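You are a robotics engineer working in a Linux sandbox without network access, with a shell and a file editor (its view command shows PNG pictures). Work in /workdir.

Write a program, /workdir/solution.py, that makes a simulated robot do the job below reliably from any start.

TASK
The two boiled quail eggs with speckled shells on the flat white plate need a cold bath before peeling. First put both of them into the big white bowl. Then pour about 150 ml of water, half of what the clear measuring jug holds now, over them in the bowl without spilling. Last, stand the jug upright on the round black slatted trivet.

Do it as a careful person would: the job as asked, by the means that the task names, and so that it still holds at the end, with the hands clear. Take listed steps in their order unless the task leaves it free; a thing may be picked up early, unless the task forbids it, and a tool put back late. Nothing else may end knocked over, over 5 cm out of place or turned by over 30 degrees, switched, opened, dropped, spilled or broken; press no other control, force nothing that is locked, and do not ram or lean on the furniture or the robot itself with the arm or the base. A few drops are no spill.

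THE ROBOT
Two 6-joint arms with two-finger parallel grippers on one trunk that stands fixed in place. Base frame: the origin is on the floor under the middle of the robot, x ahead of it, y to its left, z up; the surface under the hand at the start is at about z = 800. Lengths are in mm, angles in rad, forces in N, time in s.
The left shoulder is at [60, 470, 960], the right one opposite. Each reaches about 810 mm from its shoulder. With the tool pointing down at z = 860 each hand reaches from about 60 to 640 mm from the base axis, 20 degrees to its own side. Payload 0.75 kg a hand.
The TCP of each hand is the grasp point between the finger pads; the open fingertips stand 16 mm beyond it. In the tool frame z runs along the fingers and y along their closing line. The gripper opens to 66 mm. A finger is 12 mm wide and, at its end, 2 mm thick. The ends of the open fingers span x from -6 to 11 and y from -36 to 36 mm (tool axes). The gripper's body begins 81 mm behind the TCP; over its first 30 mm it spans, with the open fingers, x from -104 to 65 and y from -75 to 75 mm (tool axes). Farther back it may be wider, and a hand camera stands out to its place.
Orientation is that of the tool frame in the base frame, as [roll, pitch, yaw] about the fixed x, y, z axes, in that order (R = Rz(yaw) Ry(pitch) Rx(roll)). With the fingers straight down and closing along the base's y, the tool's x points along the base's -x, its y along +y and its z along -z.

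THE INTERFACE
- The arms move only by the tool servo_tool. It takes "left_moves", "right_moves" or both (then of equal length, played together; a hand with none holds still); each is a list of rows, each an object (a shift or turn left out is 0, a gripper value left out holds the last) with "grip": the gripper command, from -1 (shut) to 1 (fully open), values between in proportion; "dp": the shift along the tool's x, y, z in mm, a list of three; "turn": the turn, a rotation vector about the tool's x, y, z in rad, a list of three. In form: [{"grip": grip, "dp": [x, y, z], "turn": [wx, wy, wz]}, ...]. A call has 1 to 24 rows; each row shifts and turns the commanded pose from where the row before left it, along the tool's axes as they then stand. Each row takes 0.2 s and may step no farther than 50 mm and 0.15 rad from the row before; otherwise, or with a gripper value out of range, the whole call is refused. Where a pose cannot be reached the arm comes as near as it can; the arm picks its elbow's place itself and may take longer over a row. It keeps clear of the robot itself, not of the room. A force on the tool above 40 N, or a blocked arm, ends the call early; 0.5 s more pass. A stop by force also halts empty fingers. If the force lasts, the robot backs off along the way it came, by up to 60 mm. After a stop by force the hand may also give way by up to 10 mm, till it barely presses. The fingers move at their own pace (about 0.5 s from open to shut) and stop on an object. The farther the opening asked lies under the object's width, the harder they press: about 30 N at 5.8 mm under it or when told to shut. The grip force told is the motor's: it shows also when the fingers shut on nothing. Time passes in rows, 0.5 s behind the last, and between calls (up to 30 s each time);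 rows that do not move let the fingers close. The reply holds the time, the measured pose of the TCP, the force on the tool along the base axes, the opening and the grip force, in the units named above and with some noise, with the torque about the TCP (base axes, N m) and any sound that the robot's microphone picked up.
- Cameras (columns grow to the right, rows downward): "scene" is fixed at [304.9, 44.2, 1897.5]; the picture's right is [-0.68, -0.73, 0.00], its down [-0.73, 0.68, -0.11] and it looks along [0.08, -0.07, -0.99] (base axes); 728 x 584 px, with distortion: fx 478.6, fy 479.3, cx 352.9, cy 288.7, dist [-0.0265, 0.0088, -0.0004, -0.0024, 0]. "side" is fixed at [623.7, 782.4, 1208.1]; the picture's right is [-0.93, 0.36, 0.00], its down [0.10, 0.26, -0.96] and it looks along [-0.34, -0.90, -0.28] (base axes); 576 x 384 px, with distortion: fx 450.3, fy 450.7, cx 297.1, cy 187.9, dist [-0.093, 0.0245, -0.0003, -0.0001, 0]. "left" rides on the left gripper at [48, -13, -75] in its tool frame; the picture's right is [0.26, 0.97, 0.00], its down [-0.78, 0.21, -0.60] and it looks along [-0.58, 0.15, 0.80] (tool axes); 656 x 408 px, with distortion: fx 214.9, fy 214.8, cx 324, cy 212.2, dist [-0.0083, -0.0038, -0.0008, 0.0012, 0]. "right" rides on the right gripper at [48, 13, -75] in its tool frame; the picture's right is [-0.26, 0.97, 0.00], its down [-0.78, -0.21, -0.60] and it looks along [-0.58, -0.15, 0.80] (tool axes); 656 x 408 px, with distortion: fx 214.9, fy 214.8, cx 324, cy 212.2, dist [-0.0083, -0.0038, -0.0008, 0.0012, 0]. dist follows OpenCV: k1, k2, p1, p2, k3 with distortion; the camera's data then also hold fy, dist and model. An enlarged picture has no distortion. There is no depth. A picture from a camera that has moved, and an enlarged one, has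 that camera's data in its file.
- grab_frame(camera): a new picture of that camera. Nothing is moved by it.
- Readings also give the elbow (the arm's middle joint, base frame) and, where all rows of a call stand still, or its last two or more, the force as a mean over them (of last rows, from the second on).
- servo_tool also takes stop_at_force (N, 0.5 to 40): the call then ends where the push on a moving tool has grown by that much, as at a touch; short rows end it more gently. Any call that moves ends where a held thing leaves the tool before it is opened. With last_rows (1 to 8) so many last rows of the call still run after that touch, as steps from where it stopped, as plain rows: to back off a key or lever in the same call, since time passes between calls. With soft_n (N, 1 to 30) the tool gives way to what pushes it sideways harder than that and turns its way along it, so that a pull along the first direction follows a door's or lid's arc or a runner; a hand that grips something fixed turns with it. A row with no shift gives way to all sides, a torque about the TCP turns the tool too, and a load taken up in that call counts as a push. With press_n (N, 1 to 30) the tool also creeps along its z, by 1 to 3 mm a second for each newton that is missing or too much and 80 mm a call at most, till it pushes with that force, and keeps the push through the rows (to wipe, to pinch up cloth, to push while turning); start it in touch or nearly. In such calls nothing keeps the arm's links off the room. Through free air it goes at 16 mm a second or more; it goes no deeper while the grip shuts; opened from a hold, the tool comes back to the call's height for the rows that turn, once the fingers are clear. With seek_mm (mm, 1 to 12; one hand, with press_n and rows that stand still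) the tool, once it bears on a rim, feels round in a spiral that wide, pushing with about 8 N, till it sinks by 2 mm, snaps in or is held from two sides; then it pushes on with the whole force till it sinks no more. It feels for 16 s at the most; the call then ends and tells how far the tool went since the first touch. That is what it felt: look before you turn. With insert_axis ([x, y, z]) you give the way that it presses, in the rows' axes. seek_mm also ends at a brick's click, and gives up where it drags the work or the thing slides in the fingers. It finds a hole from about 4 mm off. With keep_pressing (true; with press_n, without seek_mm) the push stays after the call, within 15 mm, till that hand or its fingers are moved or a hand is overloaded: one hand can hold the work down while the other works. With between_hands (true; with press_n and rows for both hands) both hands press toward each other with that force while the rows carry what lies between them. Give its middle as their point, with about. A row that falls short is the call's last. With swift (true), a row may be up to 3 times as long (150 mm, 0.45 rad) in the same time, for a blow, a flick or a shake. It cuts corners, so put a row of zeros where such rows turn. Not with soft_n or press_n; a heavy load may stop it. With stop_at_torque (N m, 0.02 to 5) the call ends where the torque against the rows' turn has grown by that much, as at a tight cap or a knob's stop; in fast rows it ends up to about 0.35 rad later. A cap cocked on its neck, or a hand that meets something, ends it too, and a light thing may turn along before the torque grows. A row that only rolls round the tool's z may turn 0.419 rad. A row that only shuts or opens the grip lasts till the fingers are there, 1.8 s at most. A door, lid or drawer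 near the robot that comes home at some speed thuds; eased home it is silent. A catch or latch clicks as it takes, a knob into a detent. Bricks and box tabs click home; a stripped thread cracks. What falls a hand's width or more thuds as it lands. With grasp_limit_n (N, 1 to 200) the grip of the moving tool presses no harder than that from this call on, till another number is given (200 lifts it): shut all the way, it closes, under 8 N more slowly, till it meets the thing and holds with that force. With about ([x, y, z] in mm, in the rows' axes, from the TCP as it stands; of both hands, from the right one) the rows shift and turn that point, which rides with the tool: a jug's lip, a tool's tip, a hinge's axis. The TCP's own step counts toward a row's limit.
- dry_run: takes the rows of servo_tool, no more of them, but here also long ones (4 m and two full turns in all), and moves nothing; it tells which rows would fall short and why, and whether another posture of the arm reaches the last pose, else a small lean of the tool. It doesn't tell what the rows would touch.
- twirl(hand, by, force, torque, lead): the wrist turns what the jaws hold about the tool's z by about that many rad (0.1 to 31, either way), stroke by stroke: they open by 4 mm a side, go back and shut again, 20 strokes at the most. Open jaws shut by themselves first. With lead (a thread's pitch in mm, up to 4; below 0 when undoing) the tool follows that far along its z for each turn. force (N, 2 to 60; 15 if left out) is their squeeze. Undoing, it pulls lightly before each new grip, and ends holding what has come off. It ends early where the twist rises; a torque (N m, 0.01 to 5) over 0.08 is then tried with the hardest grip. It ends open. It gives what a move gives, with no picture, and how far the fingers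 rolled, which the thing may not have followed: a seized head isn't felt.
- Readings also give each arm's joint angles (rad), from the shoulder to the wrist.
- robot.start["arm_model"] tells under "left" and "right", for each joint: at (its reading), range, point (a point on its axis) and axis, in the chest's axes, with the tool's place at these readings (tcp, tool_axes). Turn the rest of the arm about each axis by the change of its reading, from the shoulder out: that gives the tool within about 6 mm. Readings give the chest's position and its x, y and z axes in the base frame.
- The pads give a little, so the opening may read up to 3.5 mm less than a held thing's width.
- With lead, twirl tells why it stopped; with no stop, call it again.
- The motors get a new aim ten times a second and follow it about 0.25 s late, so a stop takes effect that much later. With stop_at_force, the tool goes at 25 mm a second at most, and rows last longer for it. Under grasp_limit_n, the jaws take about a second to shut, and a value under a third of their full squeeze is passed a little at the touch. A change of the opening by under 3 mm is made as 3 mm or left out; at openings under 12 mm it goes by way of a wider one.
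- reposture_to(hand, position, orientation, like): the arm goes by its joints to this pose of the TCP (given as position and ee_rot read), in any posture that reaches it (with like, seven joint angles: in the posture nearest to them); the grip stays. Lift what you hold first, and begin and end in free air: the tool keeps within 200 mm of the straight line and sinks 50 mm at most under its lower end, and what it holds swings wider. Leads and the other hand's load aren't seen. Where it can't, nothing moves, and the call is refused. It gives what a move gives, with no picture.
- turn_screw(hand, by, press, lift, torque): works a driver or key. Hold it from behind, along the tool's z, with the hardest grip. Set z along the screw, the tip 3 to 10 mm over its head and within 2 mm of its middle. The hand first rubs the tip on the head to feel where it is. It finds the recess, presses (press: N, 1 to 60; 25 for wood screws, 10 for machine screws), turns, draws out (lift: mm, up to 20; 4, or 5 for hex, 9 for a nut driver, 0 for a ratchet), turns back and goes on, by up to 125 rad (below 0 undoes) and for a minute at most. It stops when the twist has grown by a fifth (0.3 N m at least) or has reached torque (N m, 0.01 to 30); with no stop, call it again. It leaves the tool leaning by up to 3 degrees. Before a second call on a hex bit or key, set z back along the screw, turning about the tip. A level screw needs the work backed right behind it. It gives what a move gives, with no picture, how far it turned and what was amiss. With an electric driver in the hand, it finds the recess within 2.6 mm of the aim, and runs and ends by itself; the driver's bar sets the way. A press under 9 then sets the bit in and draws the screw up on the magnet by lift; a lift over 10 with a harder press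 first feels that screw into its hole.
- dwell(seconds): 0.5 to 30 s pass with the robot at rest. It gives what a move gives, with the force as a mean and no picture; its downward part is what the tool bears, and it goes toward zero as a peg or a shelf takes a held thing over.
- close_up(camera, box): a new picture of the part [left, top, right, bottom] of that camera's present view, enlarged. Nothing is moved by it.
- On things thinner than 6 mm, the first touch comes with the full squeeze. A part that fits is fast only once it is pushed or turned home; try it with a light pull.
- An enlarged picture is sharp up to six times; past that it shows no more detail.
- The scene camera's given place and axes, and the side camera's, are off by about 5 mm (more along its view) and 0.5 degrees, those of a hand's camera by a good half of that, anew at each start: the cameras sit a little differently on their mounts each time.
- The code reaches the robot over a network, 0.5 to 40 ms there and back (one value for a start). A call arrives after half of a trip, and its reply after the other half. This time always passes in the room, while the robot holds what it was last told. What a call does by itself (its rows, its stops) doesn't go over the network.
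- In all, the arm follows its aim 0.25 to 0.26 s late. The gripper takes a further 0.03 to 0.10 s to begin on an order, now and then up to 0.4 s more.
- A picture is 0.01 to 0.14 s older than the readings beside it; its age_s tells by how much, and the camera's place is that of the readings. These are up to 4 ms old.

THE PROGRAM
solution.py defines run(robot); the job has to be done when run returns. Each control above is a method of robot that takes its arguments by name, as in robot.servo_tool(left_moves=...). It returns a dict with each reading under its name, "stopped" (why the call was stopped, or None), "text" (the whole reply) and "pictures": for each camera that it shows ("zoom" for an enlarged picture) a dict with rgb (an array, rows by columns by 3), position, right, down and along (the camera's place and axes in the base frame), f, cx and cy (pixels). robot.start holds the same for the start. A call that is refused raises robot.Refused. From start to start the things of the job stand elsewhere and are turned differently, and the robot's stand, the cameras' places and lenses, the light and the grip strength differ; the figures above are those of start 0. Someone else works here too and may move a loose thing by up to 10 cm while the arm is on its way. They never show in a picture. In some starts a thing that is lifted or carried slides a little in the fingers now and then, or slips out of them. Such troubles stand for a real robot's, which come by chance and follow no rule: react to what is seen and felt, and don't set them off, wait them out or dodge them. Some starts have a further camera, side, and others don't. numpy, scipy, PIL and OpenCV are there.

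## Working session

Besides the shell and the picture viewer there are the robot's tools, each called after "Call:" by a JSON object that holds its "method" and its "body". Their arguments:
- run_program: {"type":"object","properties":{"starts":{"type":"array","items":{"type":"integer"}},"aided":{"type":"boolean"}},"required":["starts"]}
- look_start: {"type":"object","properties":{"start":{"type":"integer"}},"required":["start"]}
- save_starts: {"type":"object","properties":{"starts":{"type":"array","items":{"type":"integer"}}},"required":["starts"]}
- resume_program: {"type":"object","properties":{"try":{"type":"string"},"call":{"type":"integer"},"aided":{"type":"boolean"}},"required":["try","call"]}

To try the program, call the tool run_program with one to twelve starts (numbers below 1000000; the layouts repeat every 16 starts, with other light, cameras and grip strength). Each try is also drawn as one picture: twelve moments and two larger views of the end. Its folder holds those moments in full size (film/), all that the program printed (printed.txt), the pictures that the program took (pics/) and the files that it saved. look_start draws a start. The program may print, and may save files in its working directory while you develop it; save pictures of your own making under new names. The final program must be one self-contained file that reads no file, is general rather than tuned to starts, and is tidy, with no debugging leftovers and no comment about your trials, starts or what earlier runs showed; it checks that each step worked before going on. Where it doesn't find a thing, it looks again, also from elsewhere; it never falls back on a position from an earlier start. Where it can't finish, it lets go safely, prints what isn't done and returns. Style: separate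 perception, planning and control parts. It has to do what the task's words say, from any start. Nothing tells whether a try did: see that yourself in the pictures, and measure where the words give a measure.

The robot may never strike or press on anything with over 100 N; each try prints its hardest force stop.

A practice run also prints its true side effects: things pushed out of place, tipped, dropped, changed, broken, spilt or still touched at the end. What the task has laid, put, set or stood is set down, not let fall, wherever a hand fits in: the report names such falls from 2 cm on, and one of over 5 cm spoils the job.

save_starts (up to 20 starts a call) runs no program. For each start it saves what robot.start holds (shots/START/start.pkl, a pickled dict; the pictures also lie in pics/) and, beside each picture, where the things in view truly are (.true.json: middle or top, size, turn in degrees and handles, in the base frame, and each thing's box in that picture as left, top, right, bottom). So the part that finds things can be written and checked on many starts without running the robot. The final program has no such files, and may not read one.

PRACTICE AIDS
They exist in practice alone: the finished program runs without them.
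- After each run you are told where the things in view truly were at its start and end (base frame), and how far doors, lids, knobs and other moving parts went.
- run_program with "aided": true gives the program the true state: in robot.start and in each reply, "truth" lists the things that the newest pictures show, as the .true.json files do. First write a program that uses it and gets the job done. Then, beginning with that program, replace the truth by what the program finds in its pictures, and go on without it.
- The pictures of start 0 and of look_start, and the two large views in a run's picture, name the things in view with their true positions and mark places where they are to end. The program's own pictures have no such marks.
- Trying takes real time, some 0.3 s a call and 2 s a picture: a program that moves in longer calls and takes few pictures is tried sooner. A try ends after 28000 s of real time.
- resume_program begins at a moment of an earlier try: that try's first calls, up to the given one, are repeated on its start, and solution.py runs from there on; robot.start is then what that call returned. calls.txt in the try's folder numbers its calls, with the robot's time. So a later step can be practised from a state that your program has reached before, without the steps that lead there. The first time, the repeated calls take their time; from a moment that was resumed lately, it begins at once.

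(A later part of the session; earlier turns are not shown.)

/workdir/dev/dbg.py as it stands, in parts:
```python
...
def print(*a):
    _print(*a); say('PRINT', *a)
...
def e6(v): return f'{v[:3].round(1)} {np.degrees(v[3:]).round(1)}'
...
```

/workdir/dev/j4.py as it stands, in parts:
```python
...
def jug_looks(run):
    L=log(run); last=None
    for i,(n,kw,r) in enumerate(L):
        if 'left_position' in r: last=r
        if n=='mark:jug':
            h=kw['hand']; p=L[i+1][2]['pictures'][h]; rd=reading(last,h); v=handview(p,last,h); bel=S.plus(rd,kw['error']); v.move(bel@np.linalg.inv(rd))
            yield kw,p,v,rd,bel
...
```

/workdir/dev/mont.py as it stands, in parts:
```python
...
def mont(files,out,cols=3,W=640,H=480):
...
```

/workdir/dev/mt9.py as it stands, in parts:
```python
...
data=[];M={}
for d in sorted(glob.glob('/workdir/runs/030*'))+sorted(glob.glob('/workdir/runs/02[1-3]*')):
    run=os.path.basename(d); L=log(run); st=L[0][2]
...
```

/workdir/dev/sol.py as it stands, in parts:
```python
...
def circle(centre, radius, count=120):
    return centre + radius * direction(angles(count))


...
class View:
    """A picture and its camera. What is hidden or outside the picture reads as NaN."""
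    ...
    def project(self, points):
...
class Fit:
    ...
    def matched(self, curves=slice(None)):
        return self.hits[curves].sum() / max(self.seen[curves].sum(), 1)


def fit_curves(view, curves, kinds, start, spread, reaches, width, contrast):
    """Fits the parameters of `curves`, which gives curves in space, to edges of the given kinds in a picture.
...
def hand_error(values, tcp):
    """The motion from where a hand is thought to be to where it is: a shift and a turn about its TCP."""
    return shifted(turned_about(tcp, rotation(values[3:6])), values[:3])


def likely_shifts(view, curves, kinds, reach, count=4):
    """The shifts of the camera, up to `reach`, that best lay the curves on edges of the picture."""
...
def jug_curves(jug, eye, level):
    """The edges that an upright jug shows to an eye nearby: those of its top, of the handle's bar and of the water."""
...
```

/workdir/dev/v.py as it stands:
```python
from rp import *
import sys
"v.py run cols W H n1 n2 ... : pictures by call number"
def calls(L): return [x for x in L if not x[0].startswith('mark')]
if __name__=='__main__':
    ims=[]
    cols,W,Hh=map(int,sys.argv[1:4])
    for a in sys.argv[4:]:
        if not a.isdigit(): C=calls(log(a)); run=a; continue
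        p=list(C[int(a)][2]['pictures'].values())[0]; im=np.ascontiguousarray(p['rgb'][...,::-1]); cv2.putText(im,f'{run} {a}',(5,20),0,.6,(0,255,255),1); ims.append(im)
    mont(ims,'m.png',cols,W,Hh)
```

View /workdir/dev/m.png

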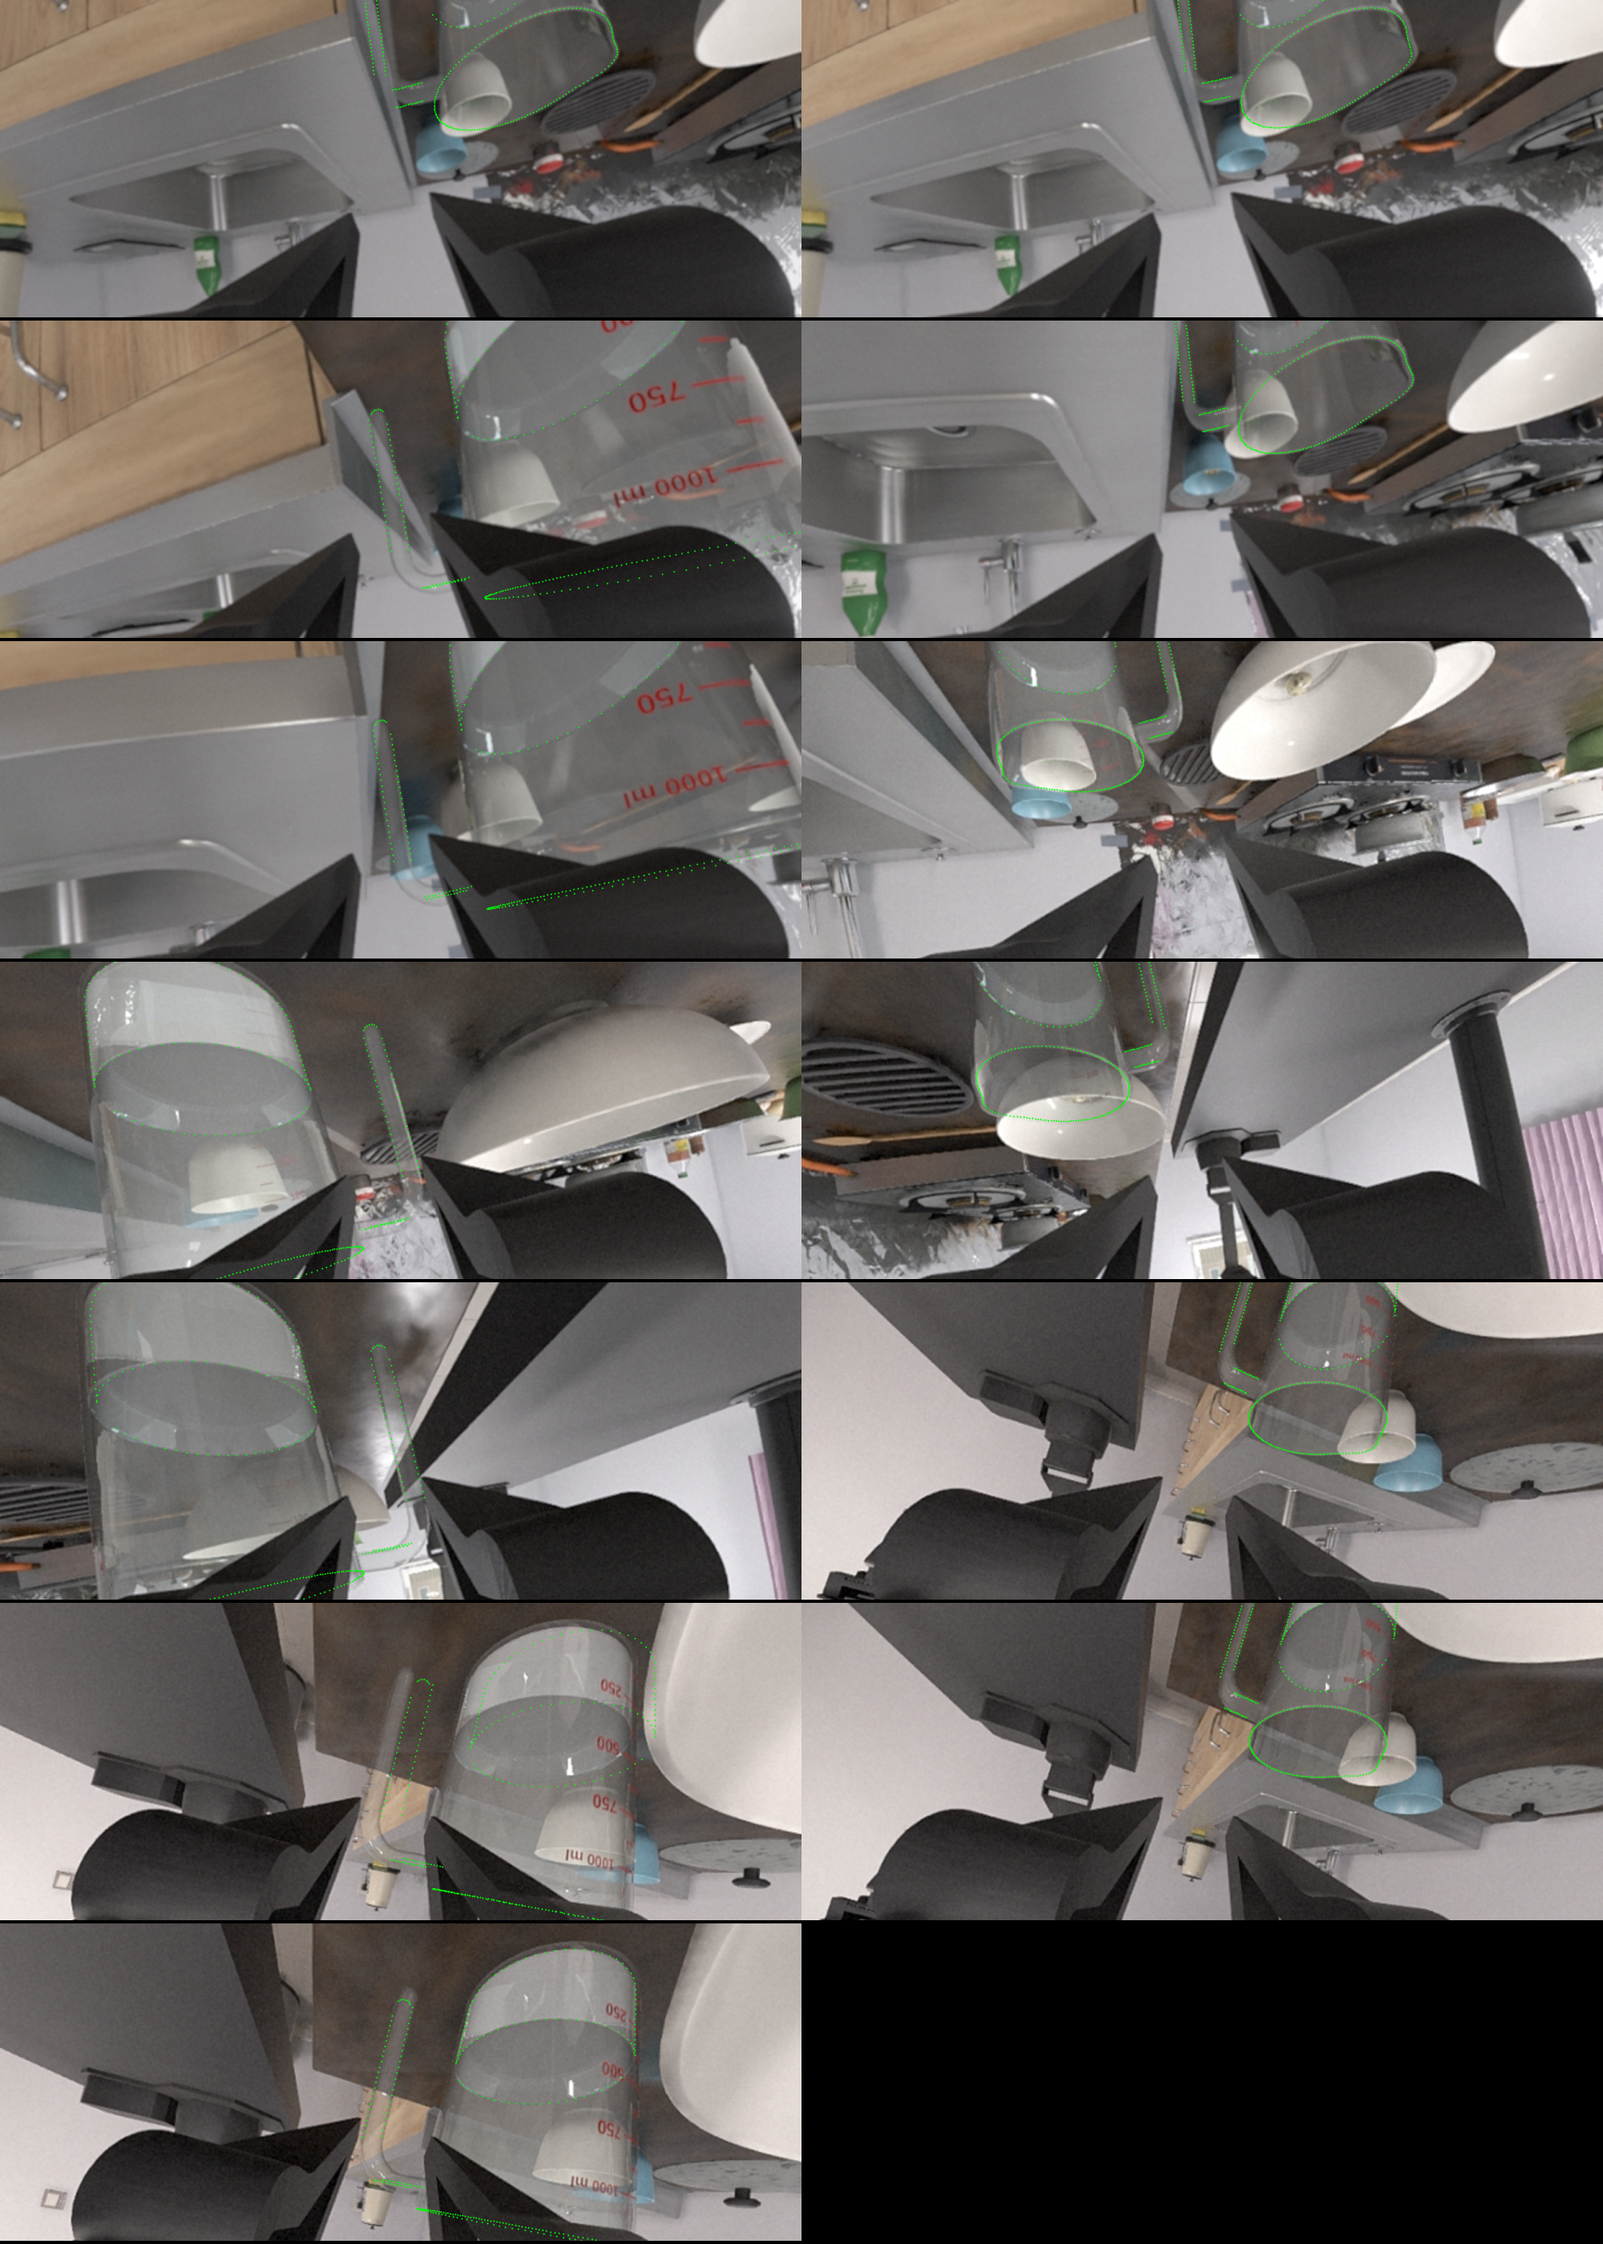

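```bash
cd /workdir/dev; cat > j6.py <<'E'
from j4 import *
import glob,os
ims=[]
def fit(v,tcp,jug,level,shifts,spread):
    def curves(values): return S.jug_curves(np.linalg.inv(S.hand_error(values,tcp))@jug,v.eye,values[6])
    return max((S.fit_curves(v,curves,S.JUG_KINDS,(*s,0,0,0,level),spread,(6,4,3,2,2),0.8,0.04) for s in shifts),key=lambda f:f.hits.sum())
for d in sorted(glob.glob('/workdir/runs/02[1-3]*')):
    run=os.path.basename(d); L=log(run)
    water=[0]
    for kw,p,v,rd,bel in jug_looks(run):
        if kw['afresh']: continue
        jug=kw['world']['jug']; tcp=bel[:3,3]
        best=None
        for level in (44.5,25.5):
            a=fit(v,tcp,jug,level,[np.zeros(3)],np.r_[S.HAND_SPREAD/10,3])
            if best is None or a.hits.sum()>best[0].hits.sum()+8: best=a,level
        a,level=best
        b=fit(v,tcp,jug,level,S.likely_shifts(v,S.jug_curves(jug,v.eye,level),S.JUG_KINDS,12),np.r_[S.HAND_SPREAD/np.array([5,5,5,10,10,10]),3])
        diff=np.linalg.norm(a.values[:3]-b.values[:3])
        print(run,level,f'{a.matched():.2f} {a.matched(S.HANDLE_CURVES):.2f}',e6(a.values[:6]),round(a.values[6],1),f'| {b.matched():.2f} {b.matched(S.HANDLE_CURVES):.2f}',e6(b.values[:6]),round(b.values[6],1),'!!!' if diff>3 else '',flush=True)
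        if diff>3:
            im=cv2.resize(bgr(S.View(p),g=.75),None,fx=2,fy=2,interpolation=cv2.INTER_CUBIC)
            for f,c in ((a,(0,255,0)),(b,(0,0,255))):
                for cu in S.jug_curves(np.linalg.inv(S.hand_error(f.values,tcp))@jug,v.eye,f.values[6]):
                    for q in v.project(cu): cv2.circle(im,tuple(np.clip(q*2+.5,-9,9999).round().astype(int)),1,c,-1)
            cv2.putText(im,run,(5,20),0,.6,(0,255,255),1); ims.append(im[:520,60:1160])
mont(ims,'m.png',2,1000,473)
E
python j6.py
```

```text
021_start1 44.5 0.71 0.54 [ 4.1 -1.8 -2.7] [ 1.2 -0.8  0.4] 43.9 | 0.73 0.57 [ 4.7 -1.4 -3.2] [ 1.1 -0.8  0.2] 43.7 
021_start1 25.5 0.63 0.45 [2.2 1.8 2.7] [ 0.6 -0.3 -0.5] 41.9 | 0.64 0.46 [2.2 1.9 2.7] [ 0.6 -0.2 -0.5] 41.7 
021_start3 44.5 0.66 0.57 [-0.6 -0.   3.4] [-0.3 -0.3 -0.1] 44.6 | 0.67 0.55 [-0.6  0.   3.5] [-0.3 -0.3 -0.1] 44.5 
021_start4 44.5 0.60 0.53 [2.5 5.3 0.9] [ 0.1 -0.6  0.1] 42.5 | 0.49 0.59 [-2.   4.6  7.8] [-0.1  0.1 -0.1] 46.4 !!!
021_start5 44.5 0.57 0.55 [-1.9  2.4 -0. ] [ 0.6 -0.2  0.1] 44.0 | 0.59 0.57 [-2.6  1.3  0.3] [ 0.5 -0.4  0.1] 43.5 
021_start5 44.5 0.67 0.49 [-1.7  0.1  2.4] [-0.5 -0.3  0.2] 43.7 | 0.68 0.61 [-2.1  0.4  6.9] [-0.5 -0.2  0.3] 47.8 !!!
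021_start7 44.5 0.76 0.66 [-3.7  3.4 -5.3] [-0.5  0.6  0.4] 44.4 | 0.80 0.68 [-3.5  3.6 -6.8] [-0.9  0.4  0.4] 43.8 
022_start32 44.5 0.62 0.55 [-2.4  0.1  1.2] [-0.7 -0.2  0.1] 49.0 | 0.60 0.56 [-2.5  0.   1.3] [-0.7 -0.2  0. ] 48.9 
022_start34 44.5 0.66 0.68 [ 1.7  0.  -0.9] [ 0.3 -0.5 -0. ] 47.9 | 0.66 0.66 [ 1.9 -0.  -0.8] [ 0.4 -0.5  0. ] 48.6 
022_start35 44.5 0.60 0.41 [ 1.4 -3.1 -3.2] [-1.  -0.9 -0.2] 44.7 | 0.65 0.41 [ 2.1 -3.8 -5.4] [-1.3 -0.5 -0.4] 43.8 
022_start37 44.5 0.64 0.70 [-3.1  1.2 -0.9] [0.9 0.7 0.4] 42.3 | 0.65 0.59 [-4.2 -1.5  3.5] [1.  0.3 0. ] 45.8 !!!
022_start38 44.5 0.65 0.62 [ 1.5  0.7 -0.2] [0.6 0.5 0. ] 41.1 | 0.62 0.58 [-1.2 -2.5  4.1] [ 0.3 -0.6  0. ] 41.8 !!!
022_start41 44.5 0.71 0.54 [-5.1  1.1  0.8] [0.4 0.2 0.1] 45.8 | 0.72 0.51 [-5.2  1.1  0.9] [0.3 0.2 0.1] 45.9 
022_start43 44.5 0.69 0.49 [-0.4 -3.6  2. ] [ 0.5 -0.9 -0.3] 43.8 | 0.71 0.64 [-1.2 -4.2  3.9] [ 1.  -0.8 -0.3] 44.5 
022_start44 44.5 0.66 0.68 [-1.2  0.5 -4.3] [-0.4 -0.  -0.2] 45.5 | 0.69 0.69 [-0.8  0.8 -4.7] [-0.3  0.1 -0.2] 45.2 
022_start45 44.5 0.53 0.42 [ 1.8 -1.7 -0.7] [ 0.3 -0.3  0.6] 45.4 | 0.62 0.39 [ 4.2 -2.3 -3.3] [-0.2 -0.1 -0.1] 44.5 !!!
022_start45 44.5 0.55 0.49 [1.  5.6 1.8] [ 1.1 -0.4 -0. ] 44.7 | 0.57 0.57 [1.1 6.2 2. ] [ 1.  -0.4 -0.2] 44.7 
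022_start46 44.5 0.70 0.56 [-2.1  0.2 -1.3] [-0.1 -0.5  0.2] 40.0 | 0.66 0.67 [-2.2 -0.2  4.6] [-0.3 -0.9  0.1] 46.9 !!!
023_start48 44.5 0.57 0.51 [-2.8 -0.4 -1.1] [ 0.   0.  -0.2] 47.8 | 0.62 0.51 [-3.4 -0.5 -1.3] [-0.2  0.3 -0.4] 47.4 
023_start49 44.5 0.76 0.62 [ 4.5 -3.7 -1.1] [ 0.9 -0.5  0.4] 43.9 | 0.75 0.61 [ 4.7 -3.6 -1.3] [ 0.9 -0.5  0.4] 43.8 
023_start49 44.5 0.53 0.39 [ 2.   7.5 -0.8] [ 0.3 -0.6 -0. ] 45.1 | 0.60 0.47 [ 2.8  8.5 -2. ] [ 0.8 -0.2  0.3] 45.3 
023_start49 25.5 0.41 0.64 [6.9 1.6 2.6] [ 0.3 -1.   0.4] 33.5 | 0.56 0.47 [8.8 5.1 3.1] [-0.  -0.4  0.3] 28.7 !!!
023_start49 44.5 0.61 0.37 [7.1 3.4 1.2] [-0.  -1.   0.5] 43.9 | 0.62 0.36 [7.6 3.7 1.5] [ 0.  -0.8  0.4] 43.9 
023_start50 44.5 0.73 0.72 [-0.9  1.1 -1.2] [-0.1  0.6 -0.2] 39.8 | 0.73 0.72 [-1.1  1.3 -1.6] [-0.1  0.7 -0.1] 40.0 
023_start51 44.5 0.68 0.56 [ 0.2 -4.4 -4.6] [-1.  -0.6 -0.1] 44.0 | 0.70 0.61 [ 0.5 -4.7 -4.8] [-1.  -0.6 -0.2] 43.9 
023_start52 44.5 0.66 0.63 [2.1 3.1 2.9] [-0.5  0.3  0.1] 41.4 | 0.69 0.75 [3.  2.9 2.6] [-0.1 -0.   0.1] 42.8 
023_start53 44.5 0.56 0.52 [-4.6  1.7  0.3] [0.5 0.2 0.1] 43.3 | 0.50 0.48 [-4.4 -2.3  8.4] [-0.   0.6 -0.2] 48.7 !!!
023_start53 25.5 0.65 0.46 [ 0.5 -1.4 -1.3] [-0.8 -1.2  0.2] 25.9 | 0.68 0.52 [ 0.6 -1.6 -1.6] [-0.8 -1.3  0.3] 25.7 
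023_start54 44.5 0.64 0.49 [0.6 1.7 1.3] [0.3 0.1 0.1] 41.4 | 0.63 0.63 [-0.9 -0.8  6.8] [-0.5 -0.5 -0. ] 43.1 !!!
023_start55 44.5 0.68 0.46 [-3.4  3.4 -5.1] [-0.6  0.4  0.3] 44.4 | 0.73 0.53 [-3.4  3.4 -7.2] [-1.1  0.1  0.5] 43.8 
023_start56 44.5 0.74 0.54 [2.  0.6 1.2] [-0.9  0.3 -0.1] 40.4 | 0.74 0.48 [2.1 0.6 1.2] [-0.9  0.3 -0.1] 40.5 
023_start56 44.5 0.56 0.42 [-4.7 -1.3  1.2] [ 0.4 -0.2  0.1] 43.6 | 0.61 0.51 [-4.4 -0.5  4.3] [ 0.4 -0.8  0. ] 44.8 !!!
023_start57 44.5 0.48 0.51 [2.4 1.8 0.5] [ 0.4 -0.2  0.1] 46.9 | 0.48 0.51 [ 3.1  5.7 -8.8] [ 0.  -0.6  0.1] 41.5 !!!
023_start58 44.5 0.57 0.46 [-0.2  1.4 -3.4] [ 0.5 -0.5  0.1] 43.6 | 0.59 0.49 [-0.4  1.3 -3.6] [ 0.6 -0.7  0. ] 43.9 
023_start58 44.5 0.58 0.57 [-1.6 -0.4  0.3] [0.4 0.6 0.1] 43.3 | 0.57 0.52 [-5.3 -0.6  0.1] [-0.1  0.6 -0.1] 40.7 !!!
023_start63 44.5 0.58 0.52 [1.1 1.4 0.3] [-0.8 -0.6  0. ] 48.1 | 0.64 0.59 [0.4 1.7 0.4] [-0.6 -0.7 -0.1] 48.0 
```

View /workdir/dev/m.png

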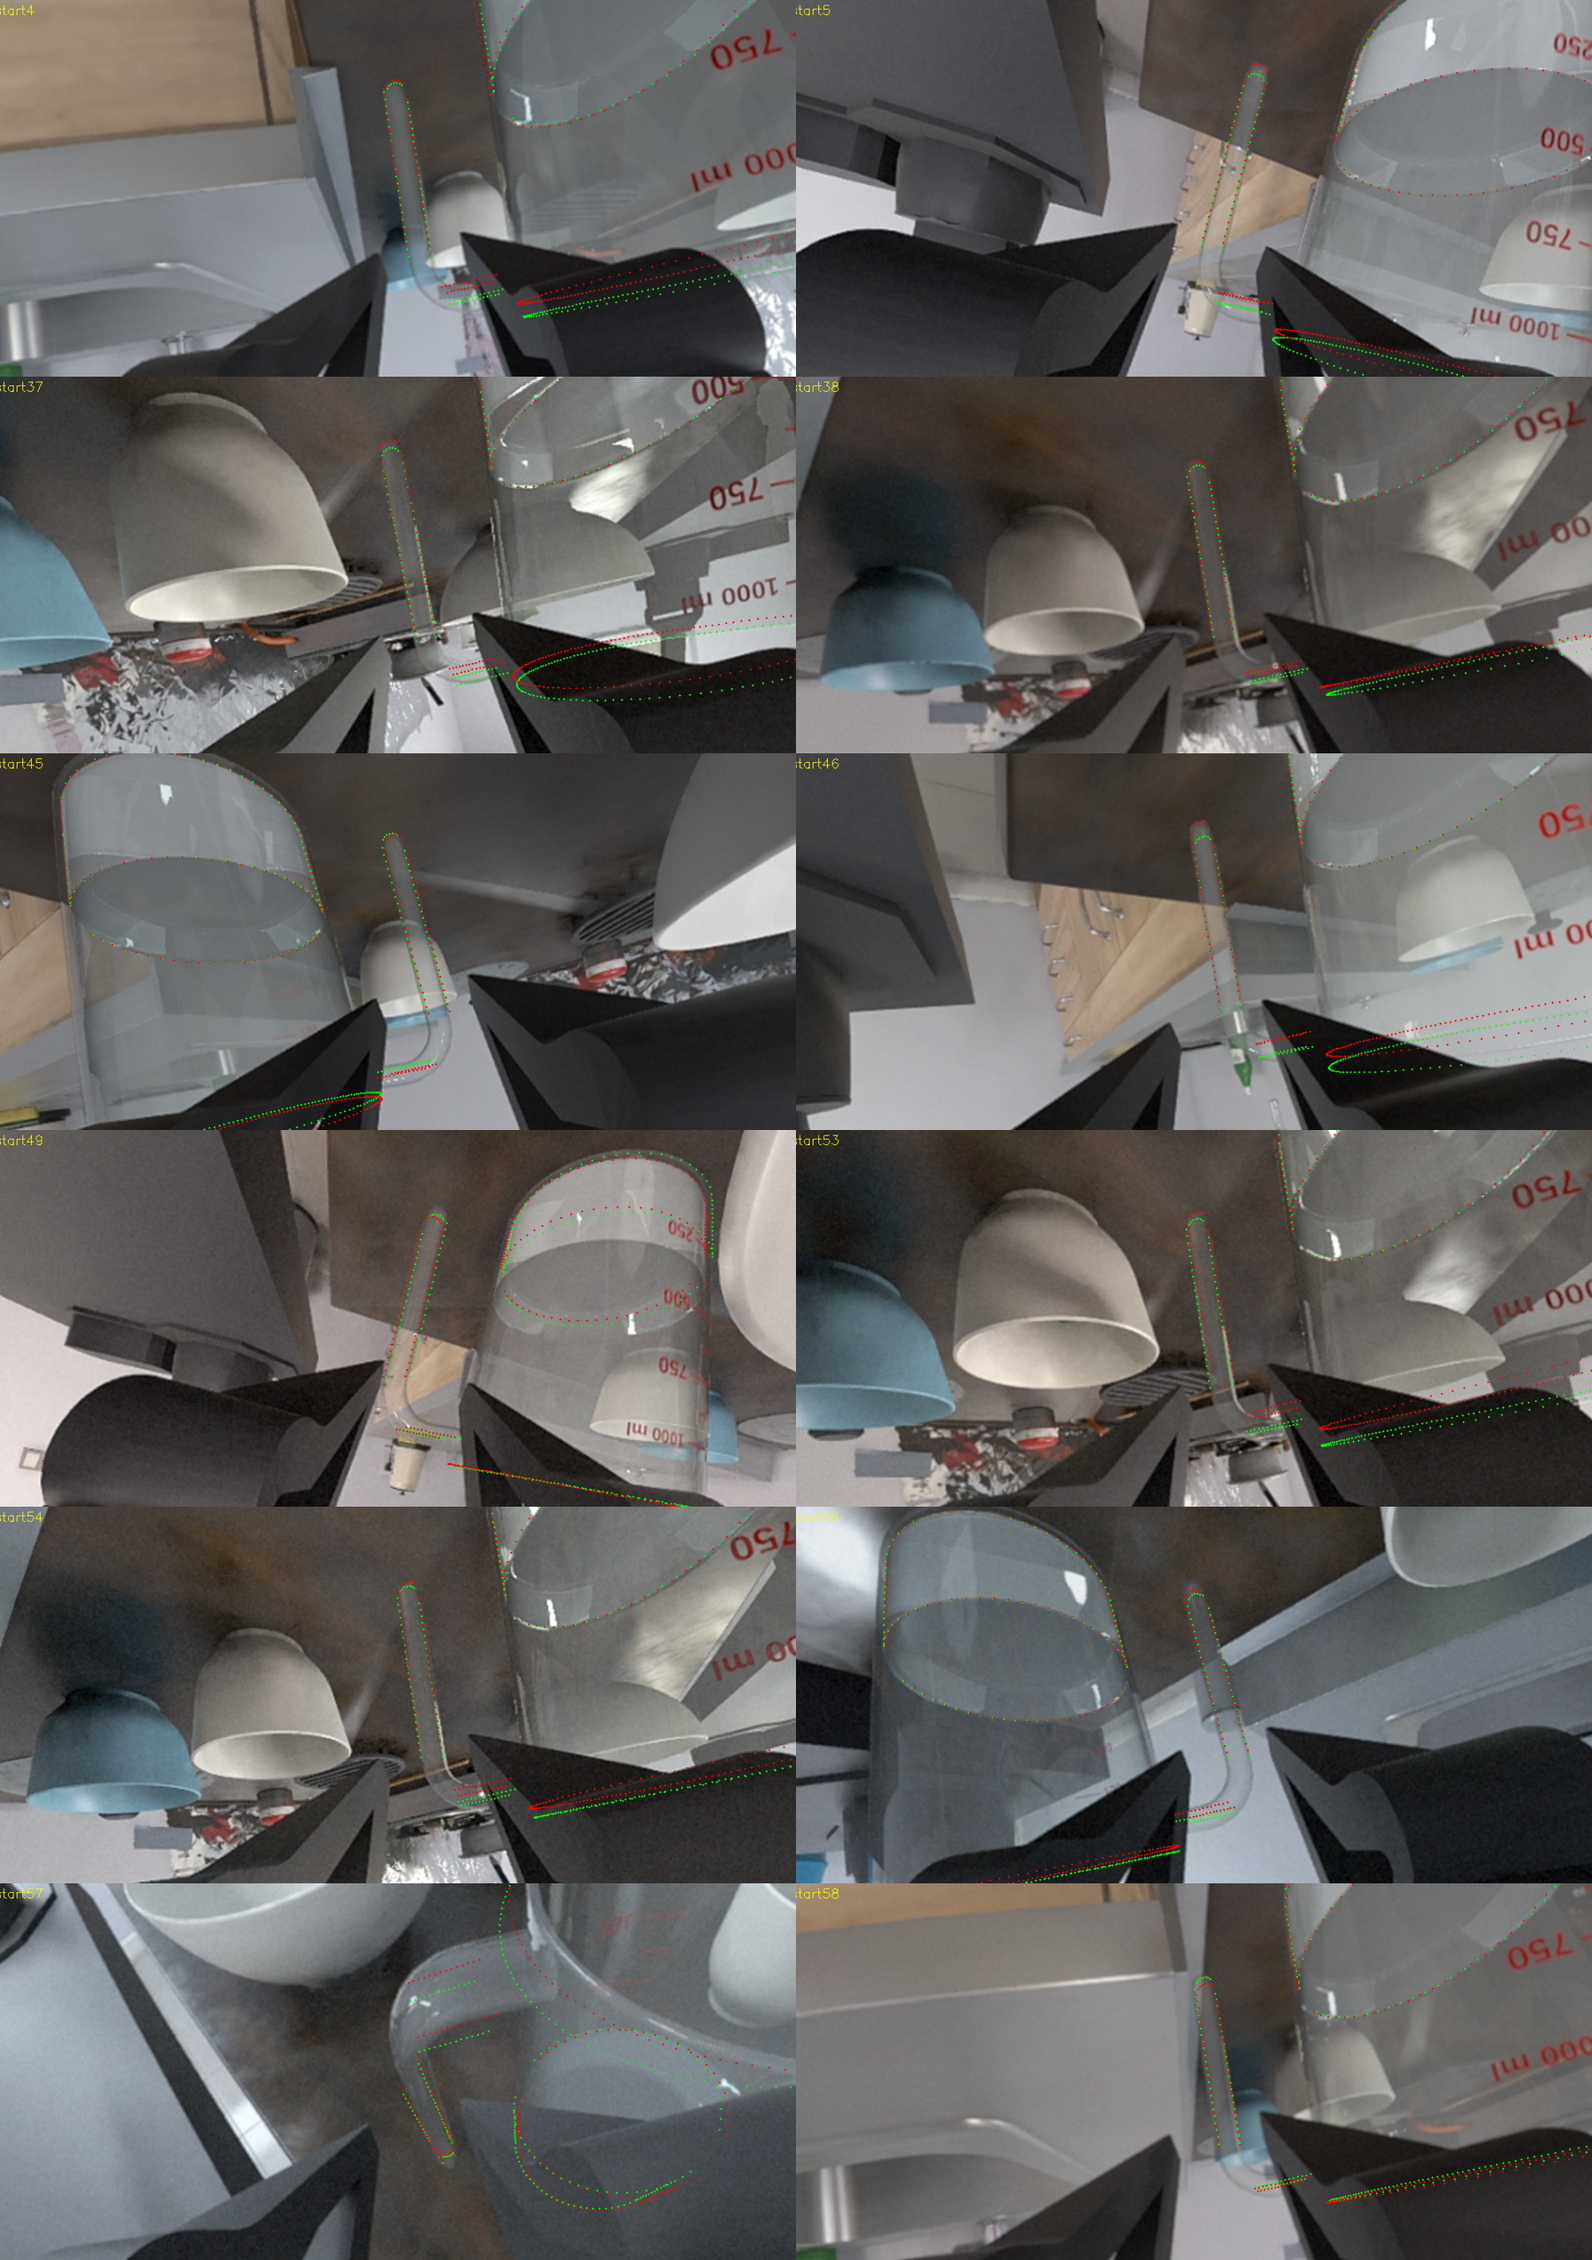

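```bash
cd /workdir/dev; wc -l src/*; cat src/00_head.py src/10_geometry.py
```

```text
   55 src/00_head.py
  161 src/10_geometry.py
  462 src/20_perception.py
  534 src/30_planning.py
  597 src/40_control.py
 1809 total
"""Put two quail eggs into a bowl, pour half of a jug of water over them, stand the jug on a trivet.

Parts: geometry, perception, planning, control. Lengths are in mm, angles in rad, volumes in ml.
Poses are 4 x 4 matrices in the base frame.
"""
import itertools
from collections import Counter
from contextlib import contextmanager, suppress
from dataclasses import dataclass, field, replace
from functools import cache

import cv2
import numpy as np
from scipy.ndimage import correlate1d, map_coordinates
from scipy.optimize import least_squares
from scipy.spatial.transform import Rotation

# Sizes of the things. The jug's frame has its origin under the jug's axis and x toward the spout.
COUNTER = 800.0
PLATE_RADIUS, PLATE_RIM, PLATE_FLOOR = 99.3, 818.5, 805.5
BOWL_RADIUS, BOWL_RIM, BOWL_FLOOR = 124.0, 898.5, 807.5
CUP_RADIUS, CUP_RIM = 47.5, 874.0
TRIVET_RADIUS, TRIVET_TOP, SLAT_PITCH = 90.0, 818.0, 21.0
EGG_COUNT, EGG_LENGTH, EGG_WIDTH = 2, 34.0, 27.0
JUG_RADIUS, JUG_BASE_RADIUS, JUG_HEIGHT, SPOUT_LENGTH = 58.65, 49.0, 144.0, 11.55
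HANDLE_RADIUS, HANDLE_THICKNESS, HANDLE_WIDTH, HANDLE_END = 94.6, 9.0, 27.0, 30.0
HANDLE_TOP, HANDLE_TOP_WIDTH, PINCH_HEIGHT = 132.0, 22.0, 88.0
LIP = np.array([JUG_RADIUS + SPOUT_LENGTH, 0.0, JUG_HEIGHT])

# Outlines seen from above, as (distance from the axis, height).
PLATE_PROFILE = [(0, PLATE_FLOOR), (62, PLATE_FLOOR), (76, 812), (97, 820), (100, 820), (101, COUNTER)]
BOWL_PROFILE = [(0, BOWL_FLOOR), (52, BOWL_FLOOR), (73, 825), (100, 857), (121, 900), (125, 900), (126, COUNTER)]

# The sink unit and the stove as blocks: the middle of each from midway between the dishes, its half width and its top.
FITTINGS = [((293, -835, 0), 300, 862), ((516, 428, 0), 356, 915)]

# Water: the jug's inside, and what the bowl holds with two eggs in it, as (radius of the calm water's edge, volume).
# Rippled water has no meniscus, so its edge looks narrower.
JUG_FLOOR, JUG_FLOOR_RADIUS, JUG_TAPER, USUAL_LEVEL = 5.0, 47.4, 0.065, 44.5
BOWL_CONTENT, MENISCUS = [(54, 25), (60, 62), (64.2, 91), (70, 136), (75.4, 184), (86, 300)], 5.0
PORTION = 150.0
JUG_WEIGHT = {'full': 4.5, 'half': 3.0}  # N

# The robot.
SHOULDERS = {'left': np.array([60.0, 470.0, 960.0]), 'right': np.array([60.0, -470.0, 960.0])}
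OTHER_HAND = {'left': 'right', 'right': 'left'}
UPPER_ARM, FOREARM, HAND_LENGTH, ELBOW_BEND = 305.9, 300.0, 199.8, 0.1968
FULL_REACH, EASY_REACH = 599.0, 582.0  # from the shoulder to the wrist
ARM_WEIGHTS = (8.4, 8.3, 3.8)  # N, lumped at the elbow, the wrist and the TCP
SHOULDER_STRENGTH = 10.1  # N m, the load that a shoulder lifts with ease
STAND_FRONT, STAND_TOP = 205.0, 840.0
FULL_OPENING, FINGERTIP = 66.0, 16.0
UP = np.array([0.0, 0.0, 1.0])


# ---------------------------------------------------------------------------------------------
# Geometry
# ---------------------------------------------------------------------------------------------

def rot(axis, angle):
    """Rotation matrix (or one for each angle) about 'x', 'y' or 'z'."""
    return Rotation.from_rotvec(np.multiply.outer(angle, np.eye(3)['xyz'.index(axis)])).as_matrix()


def rotation(vector):
    return Rotation.from_rotvec(vector).as_matrix()


def rotation_vector(matrix):
    return Rotation.from_matrix(matrix).as_rotvec()


def pose(position=(0, 0, 0), axes=np.eye(3)):
    result = np.eye(4)
    result[:3, :3], result[:3, 3] = axes, position
    return result


def shifted(frame, shift):
    return pose(shift) @ frame


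def plus(frame, change):
    """The pose changed by a shift and a turn about its own origin, both along the base axes."""
    return pose(frame[:3, 3] + change[:3], rotation(change[3:]) @ frame[:3, :3])


def difference(frame, other):
    return np.r_[frame[:3, 3] - other[:3, 3], rotation_vector(frame[:3, :3] @ other[:3, :3].T)]


def turned_about(point, axes):
    """The motion that turns by `axes` and leaves `point` in its place."""
    return pose(point - axes @ point, axes)


def transform(frame, points):
    return points @ np.swapaxes(frame[..., :3, :3], -1, -2) + frame[..., None, :3, 3]


def pointing_down(heading, pitch=0.0):
    """Tool axes with the fingers swung by `pitch` from straight down toward `heading`."""
    return rot('z', heading) @ rot('y', -pitch) @ np.diag([-1.0, 1.0, -1.0])


def wrap(angle):
    return (angle + np.pi) % (2 * np.pi) - np.pi


def bearing(vector):
    return np.arctan2(vector[..., 1], vector[..., 0])


def direction(angle):
    return np.stack([np.cos(angle), np.sin(angle), np.zeros_like(angle, dtype=float)], -1)


def span(a, b):
    """Distance as seen from above."""
    return np.linalg.norm(np.asarray(a)[..., :2] - np.asarray(b)[..., :2], axis=-1)


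def at_height(point, z):
    return np.array([point[0], point[1], z], float)


def nearer_to(point, other, distance):
    """The point, drawn level toward the other until it is no farther from it than `distance`."""
    return point + at_height(other - point, 0) * max(0.0, 1 - distance / (span(point, other) + 1e-9))


def angles(count):
    return np.linspace(-np.pi, np.pi, count, endpoint=False)


def circle(centre, radius, count=120):
    return centre + radius * direction(angles(count))


def line(start, goal, step=25.0, turn=0.1):
    """Poses on the straight way from `start` (left out) to `goal`."""
    shift, swing = goal[:3, 3] - start[:3, 3], rotation_vector(start[:3, :3].T @ goal[:3, :3])
    count = max(1, int(np.ceil(max(np.linalg.norm(shift) / step, np.linalg.norm(swing) / turn))))
    return [pose(start[:3, 3] + t * shift, start[:3, :3] @ rotation(t * swing))
            for t in np.arange(1, count + 1) / count]


def eased(way, step, turn):
    """Poses along a way, at most `step` and `turn` apart, that gather speed and lose it again gently."""
    changes = np.array([difference(b, a) for a, b in zip(way, way[1:])])
    sizes = np.maximum(np.linalg.norm(changes[:, :3], axis=1) / step, np.linalg.norm(changes[:, 3:], axis=1) / turn)
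    marks = np.r_[0, np.cumsum(sizes + 1e-6)]
    rows = np.arange(int(marks[-1]) + 4)
    progress = np.cumsum(np.minimum(4, np.minimum(rows, rows[::-1]) + 1))
    places = np.interp(progress / progress[-1] * marks[-1], marks, np.arange(len(way)))
    return [plus(way[i], (place - i) * changes[i]) for place, i in zip(places, np.minimum(places.astype(int), len(way) - 2))]


@dataclass
class Egg:
    centre: np.ndarray
    yaw: float


@dataclass
class World:
    """Where the things stand (the middle of each one's rim or top, the jug's pose), and where a hand has failed to take one."""
    bowl: np.ndarray = None
    plate: np.ndarray = None
    trivet: np.ndarray = None
    jug: np.ndarray = None
    cups: list = field(default_factory=list)
    eggs: list = field(default_factory=list)
    failures: list = field(default_factory=list)

    def doubt(self, hand, frame):
        """How often that hand has failed to take hold at about that pose."""
        offs = [difference(frame, failed) for failed_hand, failed in self.failures if failed_hand == hand]
        return sum(np.linalg.norm(off[:3]) < 25 and np.linalg.norm(off[3:]) < 0.4 for off in offs)

    def is_laid_out(self):
        return all(thing is not None for thing in (self.bowl, self.plate, self.trivet, self.jug))

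    @property
    def middle(self):
        return (self.bowl + self.plate) / 2

    def in_bowl(self, egg):
        return span(egg.centre, self.bowl) < BOWL_RADIUS - 45

    def is_free(self, point, room):
        """Whether a place on the counter has that much room to its front edge and to all things but the jug."""
        things = [(self.bowl, BOWL_RADIUS), (self.plate, PLATE_RADIUS), (self.trivet, TRIVET_RADIUS)]
        things += [(cup, CUP_RADIUS) for cup in self.cups]
        front = self.middle[0] - BOWL_RADIUS + 3
        return point[0] > front + room and all(span(point, axis) > radius + room for axis, radius in things)

    def dish_near(self, point):
        """The middle and the radius of the rim of the nearer dish, or None."""
        dishes = [dish for dish in ((self.plate, PLATE_RADIUS), (self.bowl, BOWL_RADIUS)) if dish[0] is not None]
        return min(dishes, key=lambda dish: span(dish[0], point), default=None)


def water_radius(level):
    return JUG_FLOOR_RADIUS + JUG_TAPER * (level - JUG_FLOOR)


def jug_content(level):
    return np.pi * water_radius((JUG_FLOOR + level) / 2) ** 2 * (level - JUG_FLOOR) / 1000


def level_for(content):
    levels = np.linspace(JUG_FLOOR, JUG_HEIGHT)
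    return np.interp(content, jug_content(levels), levels)
```

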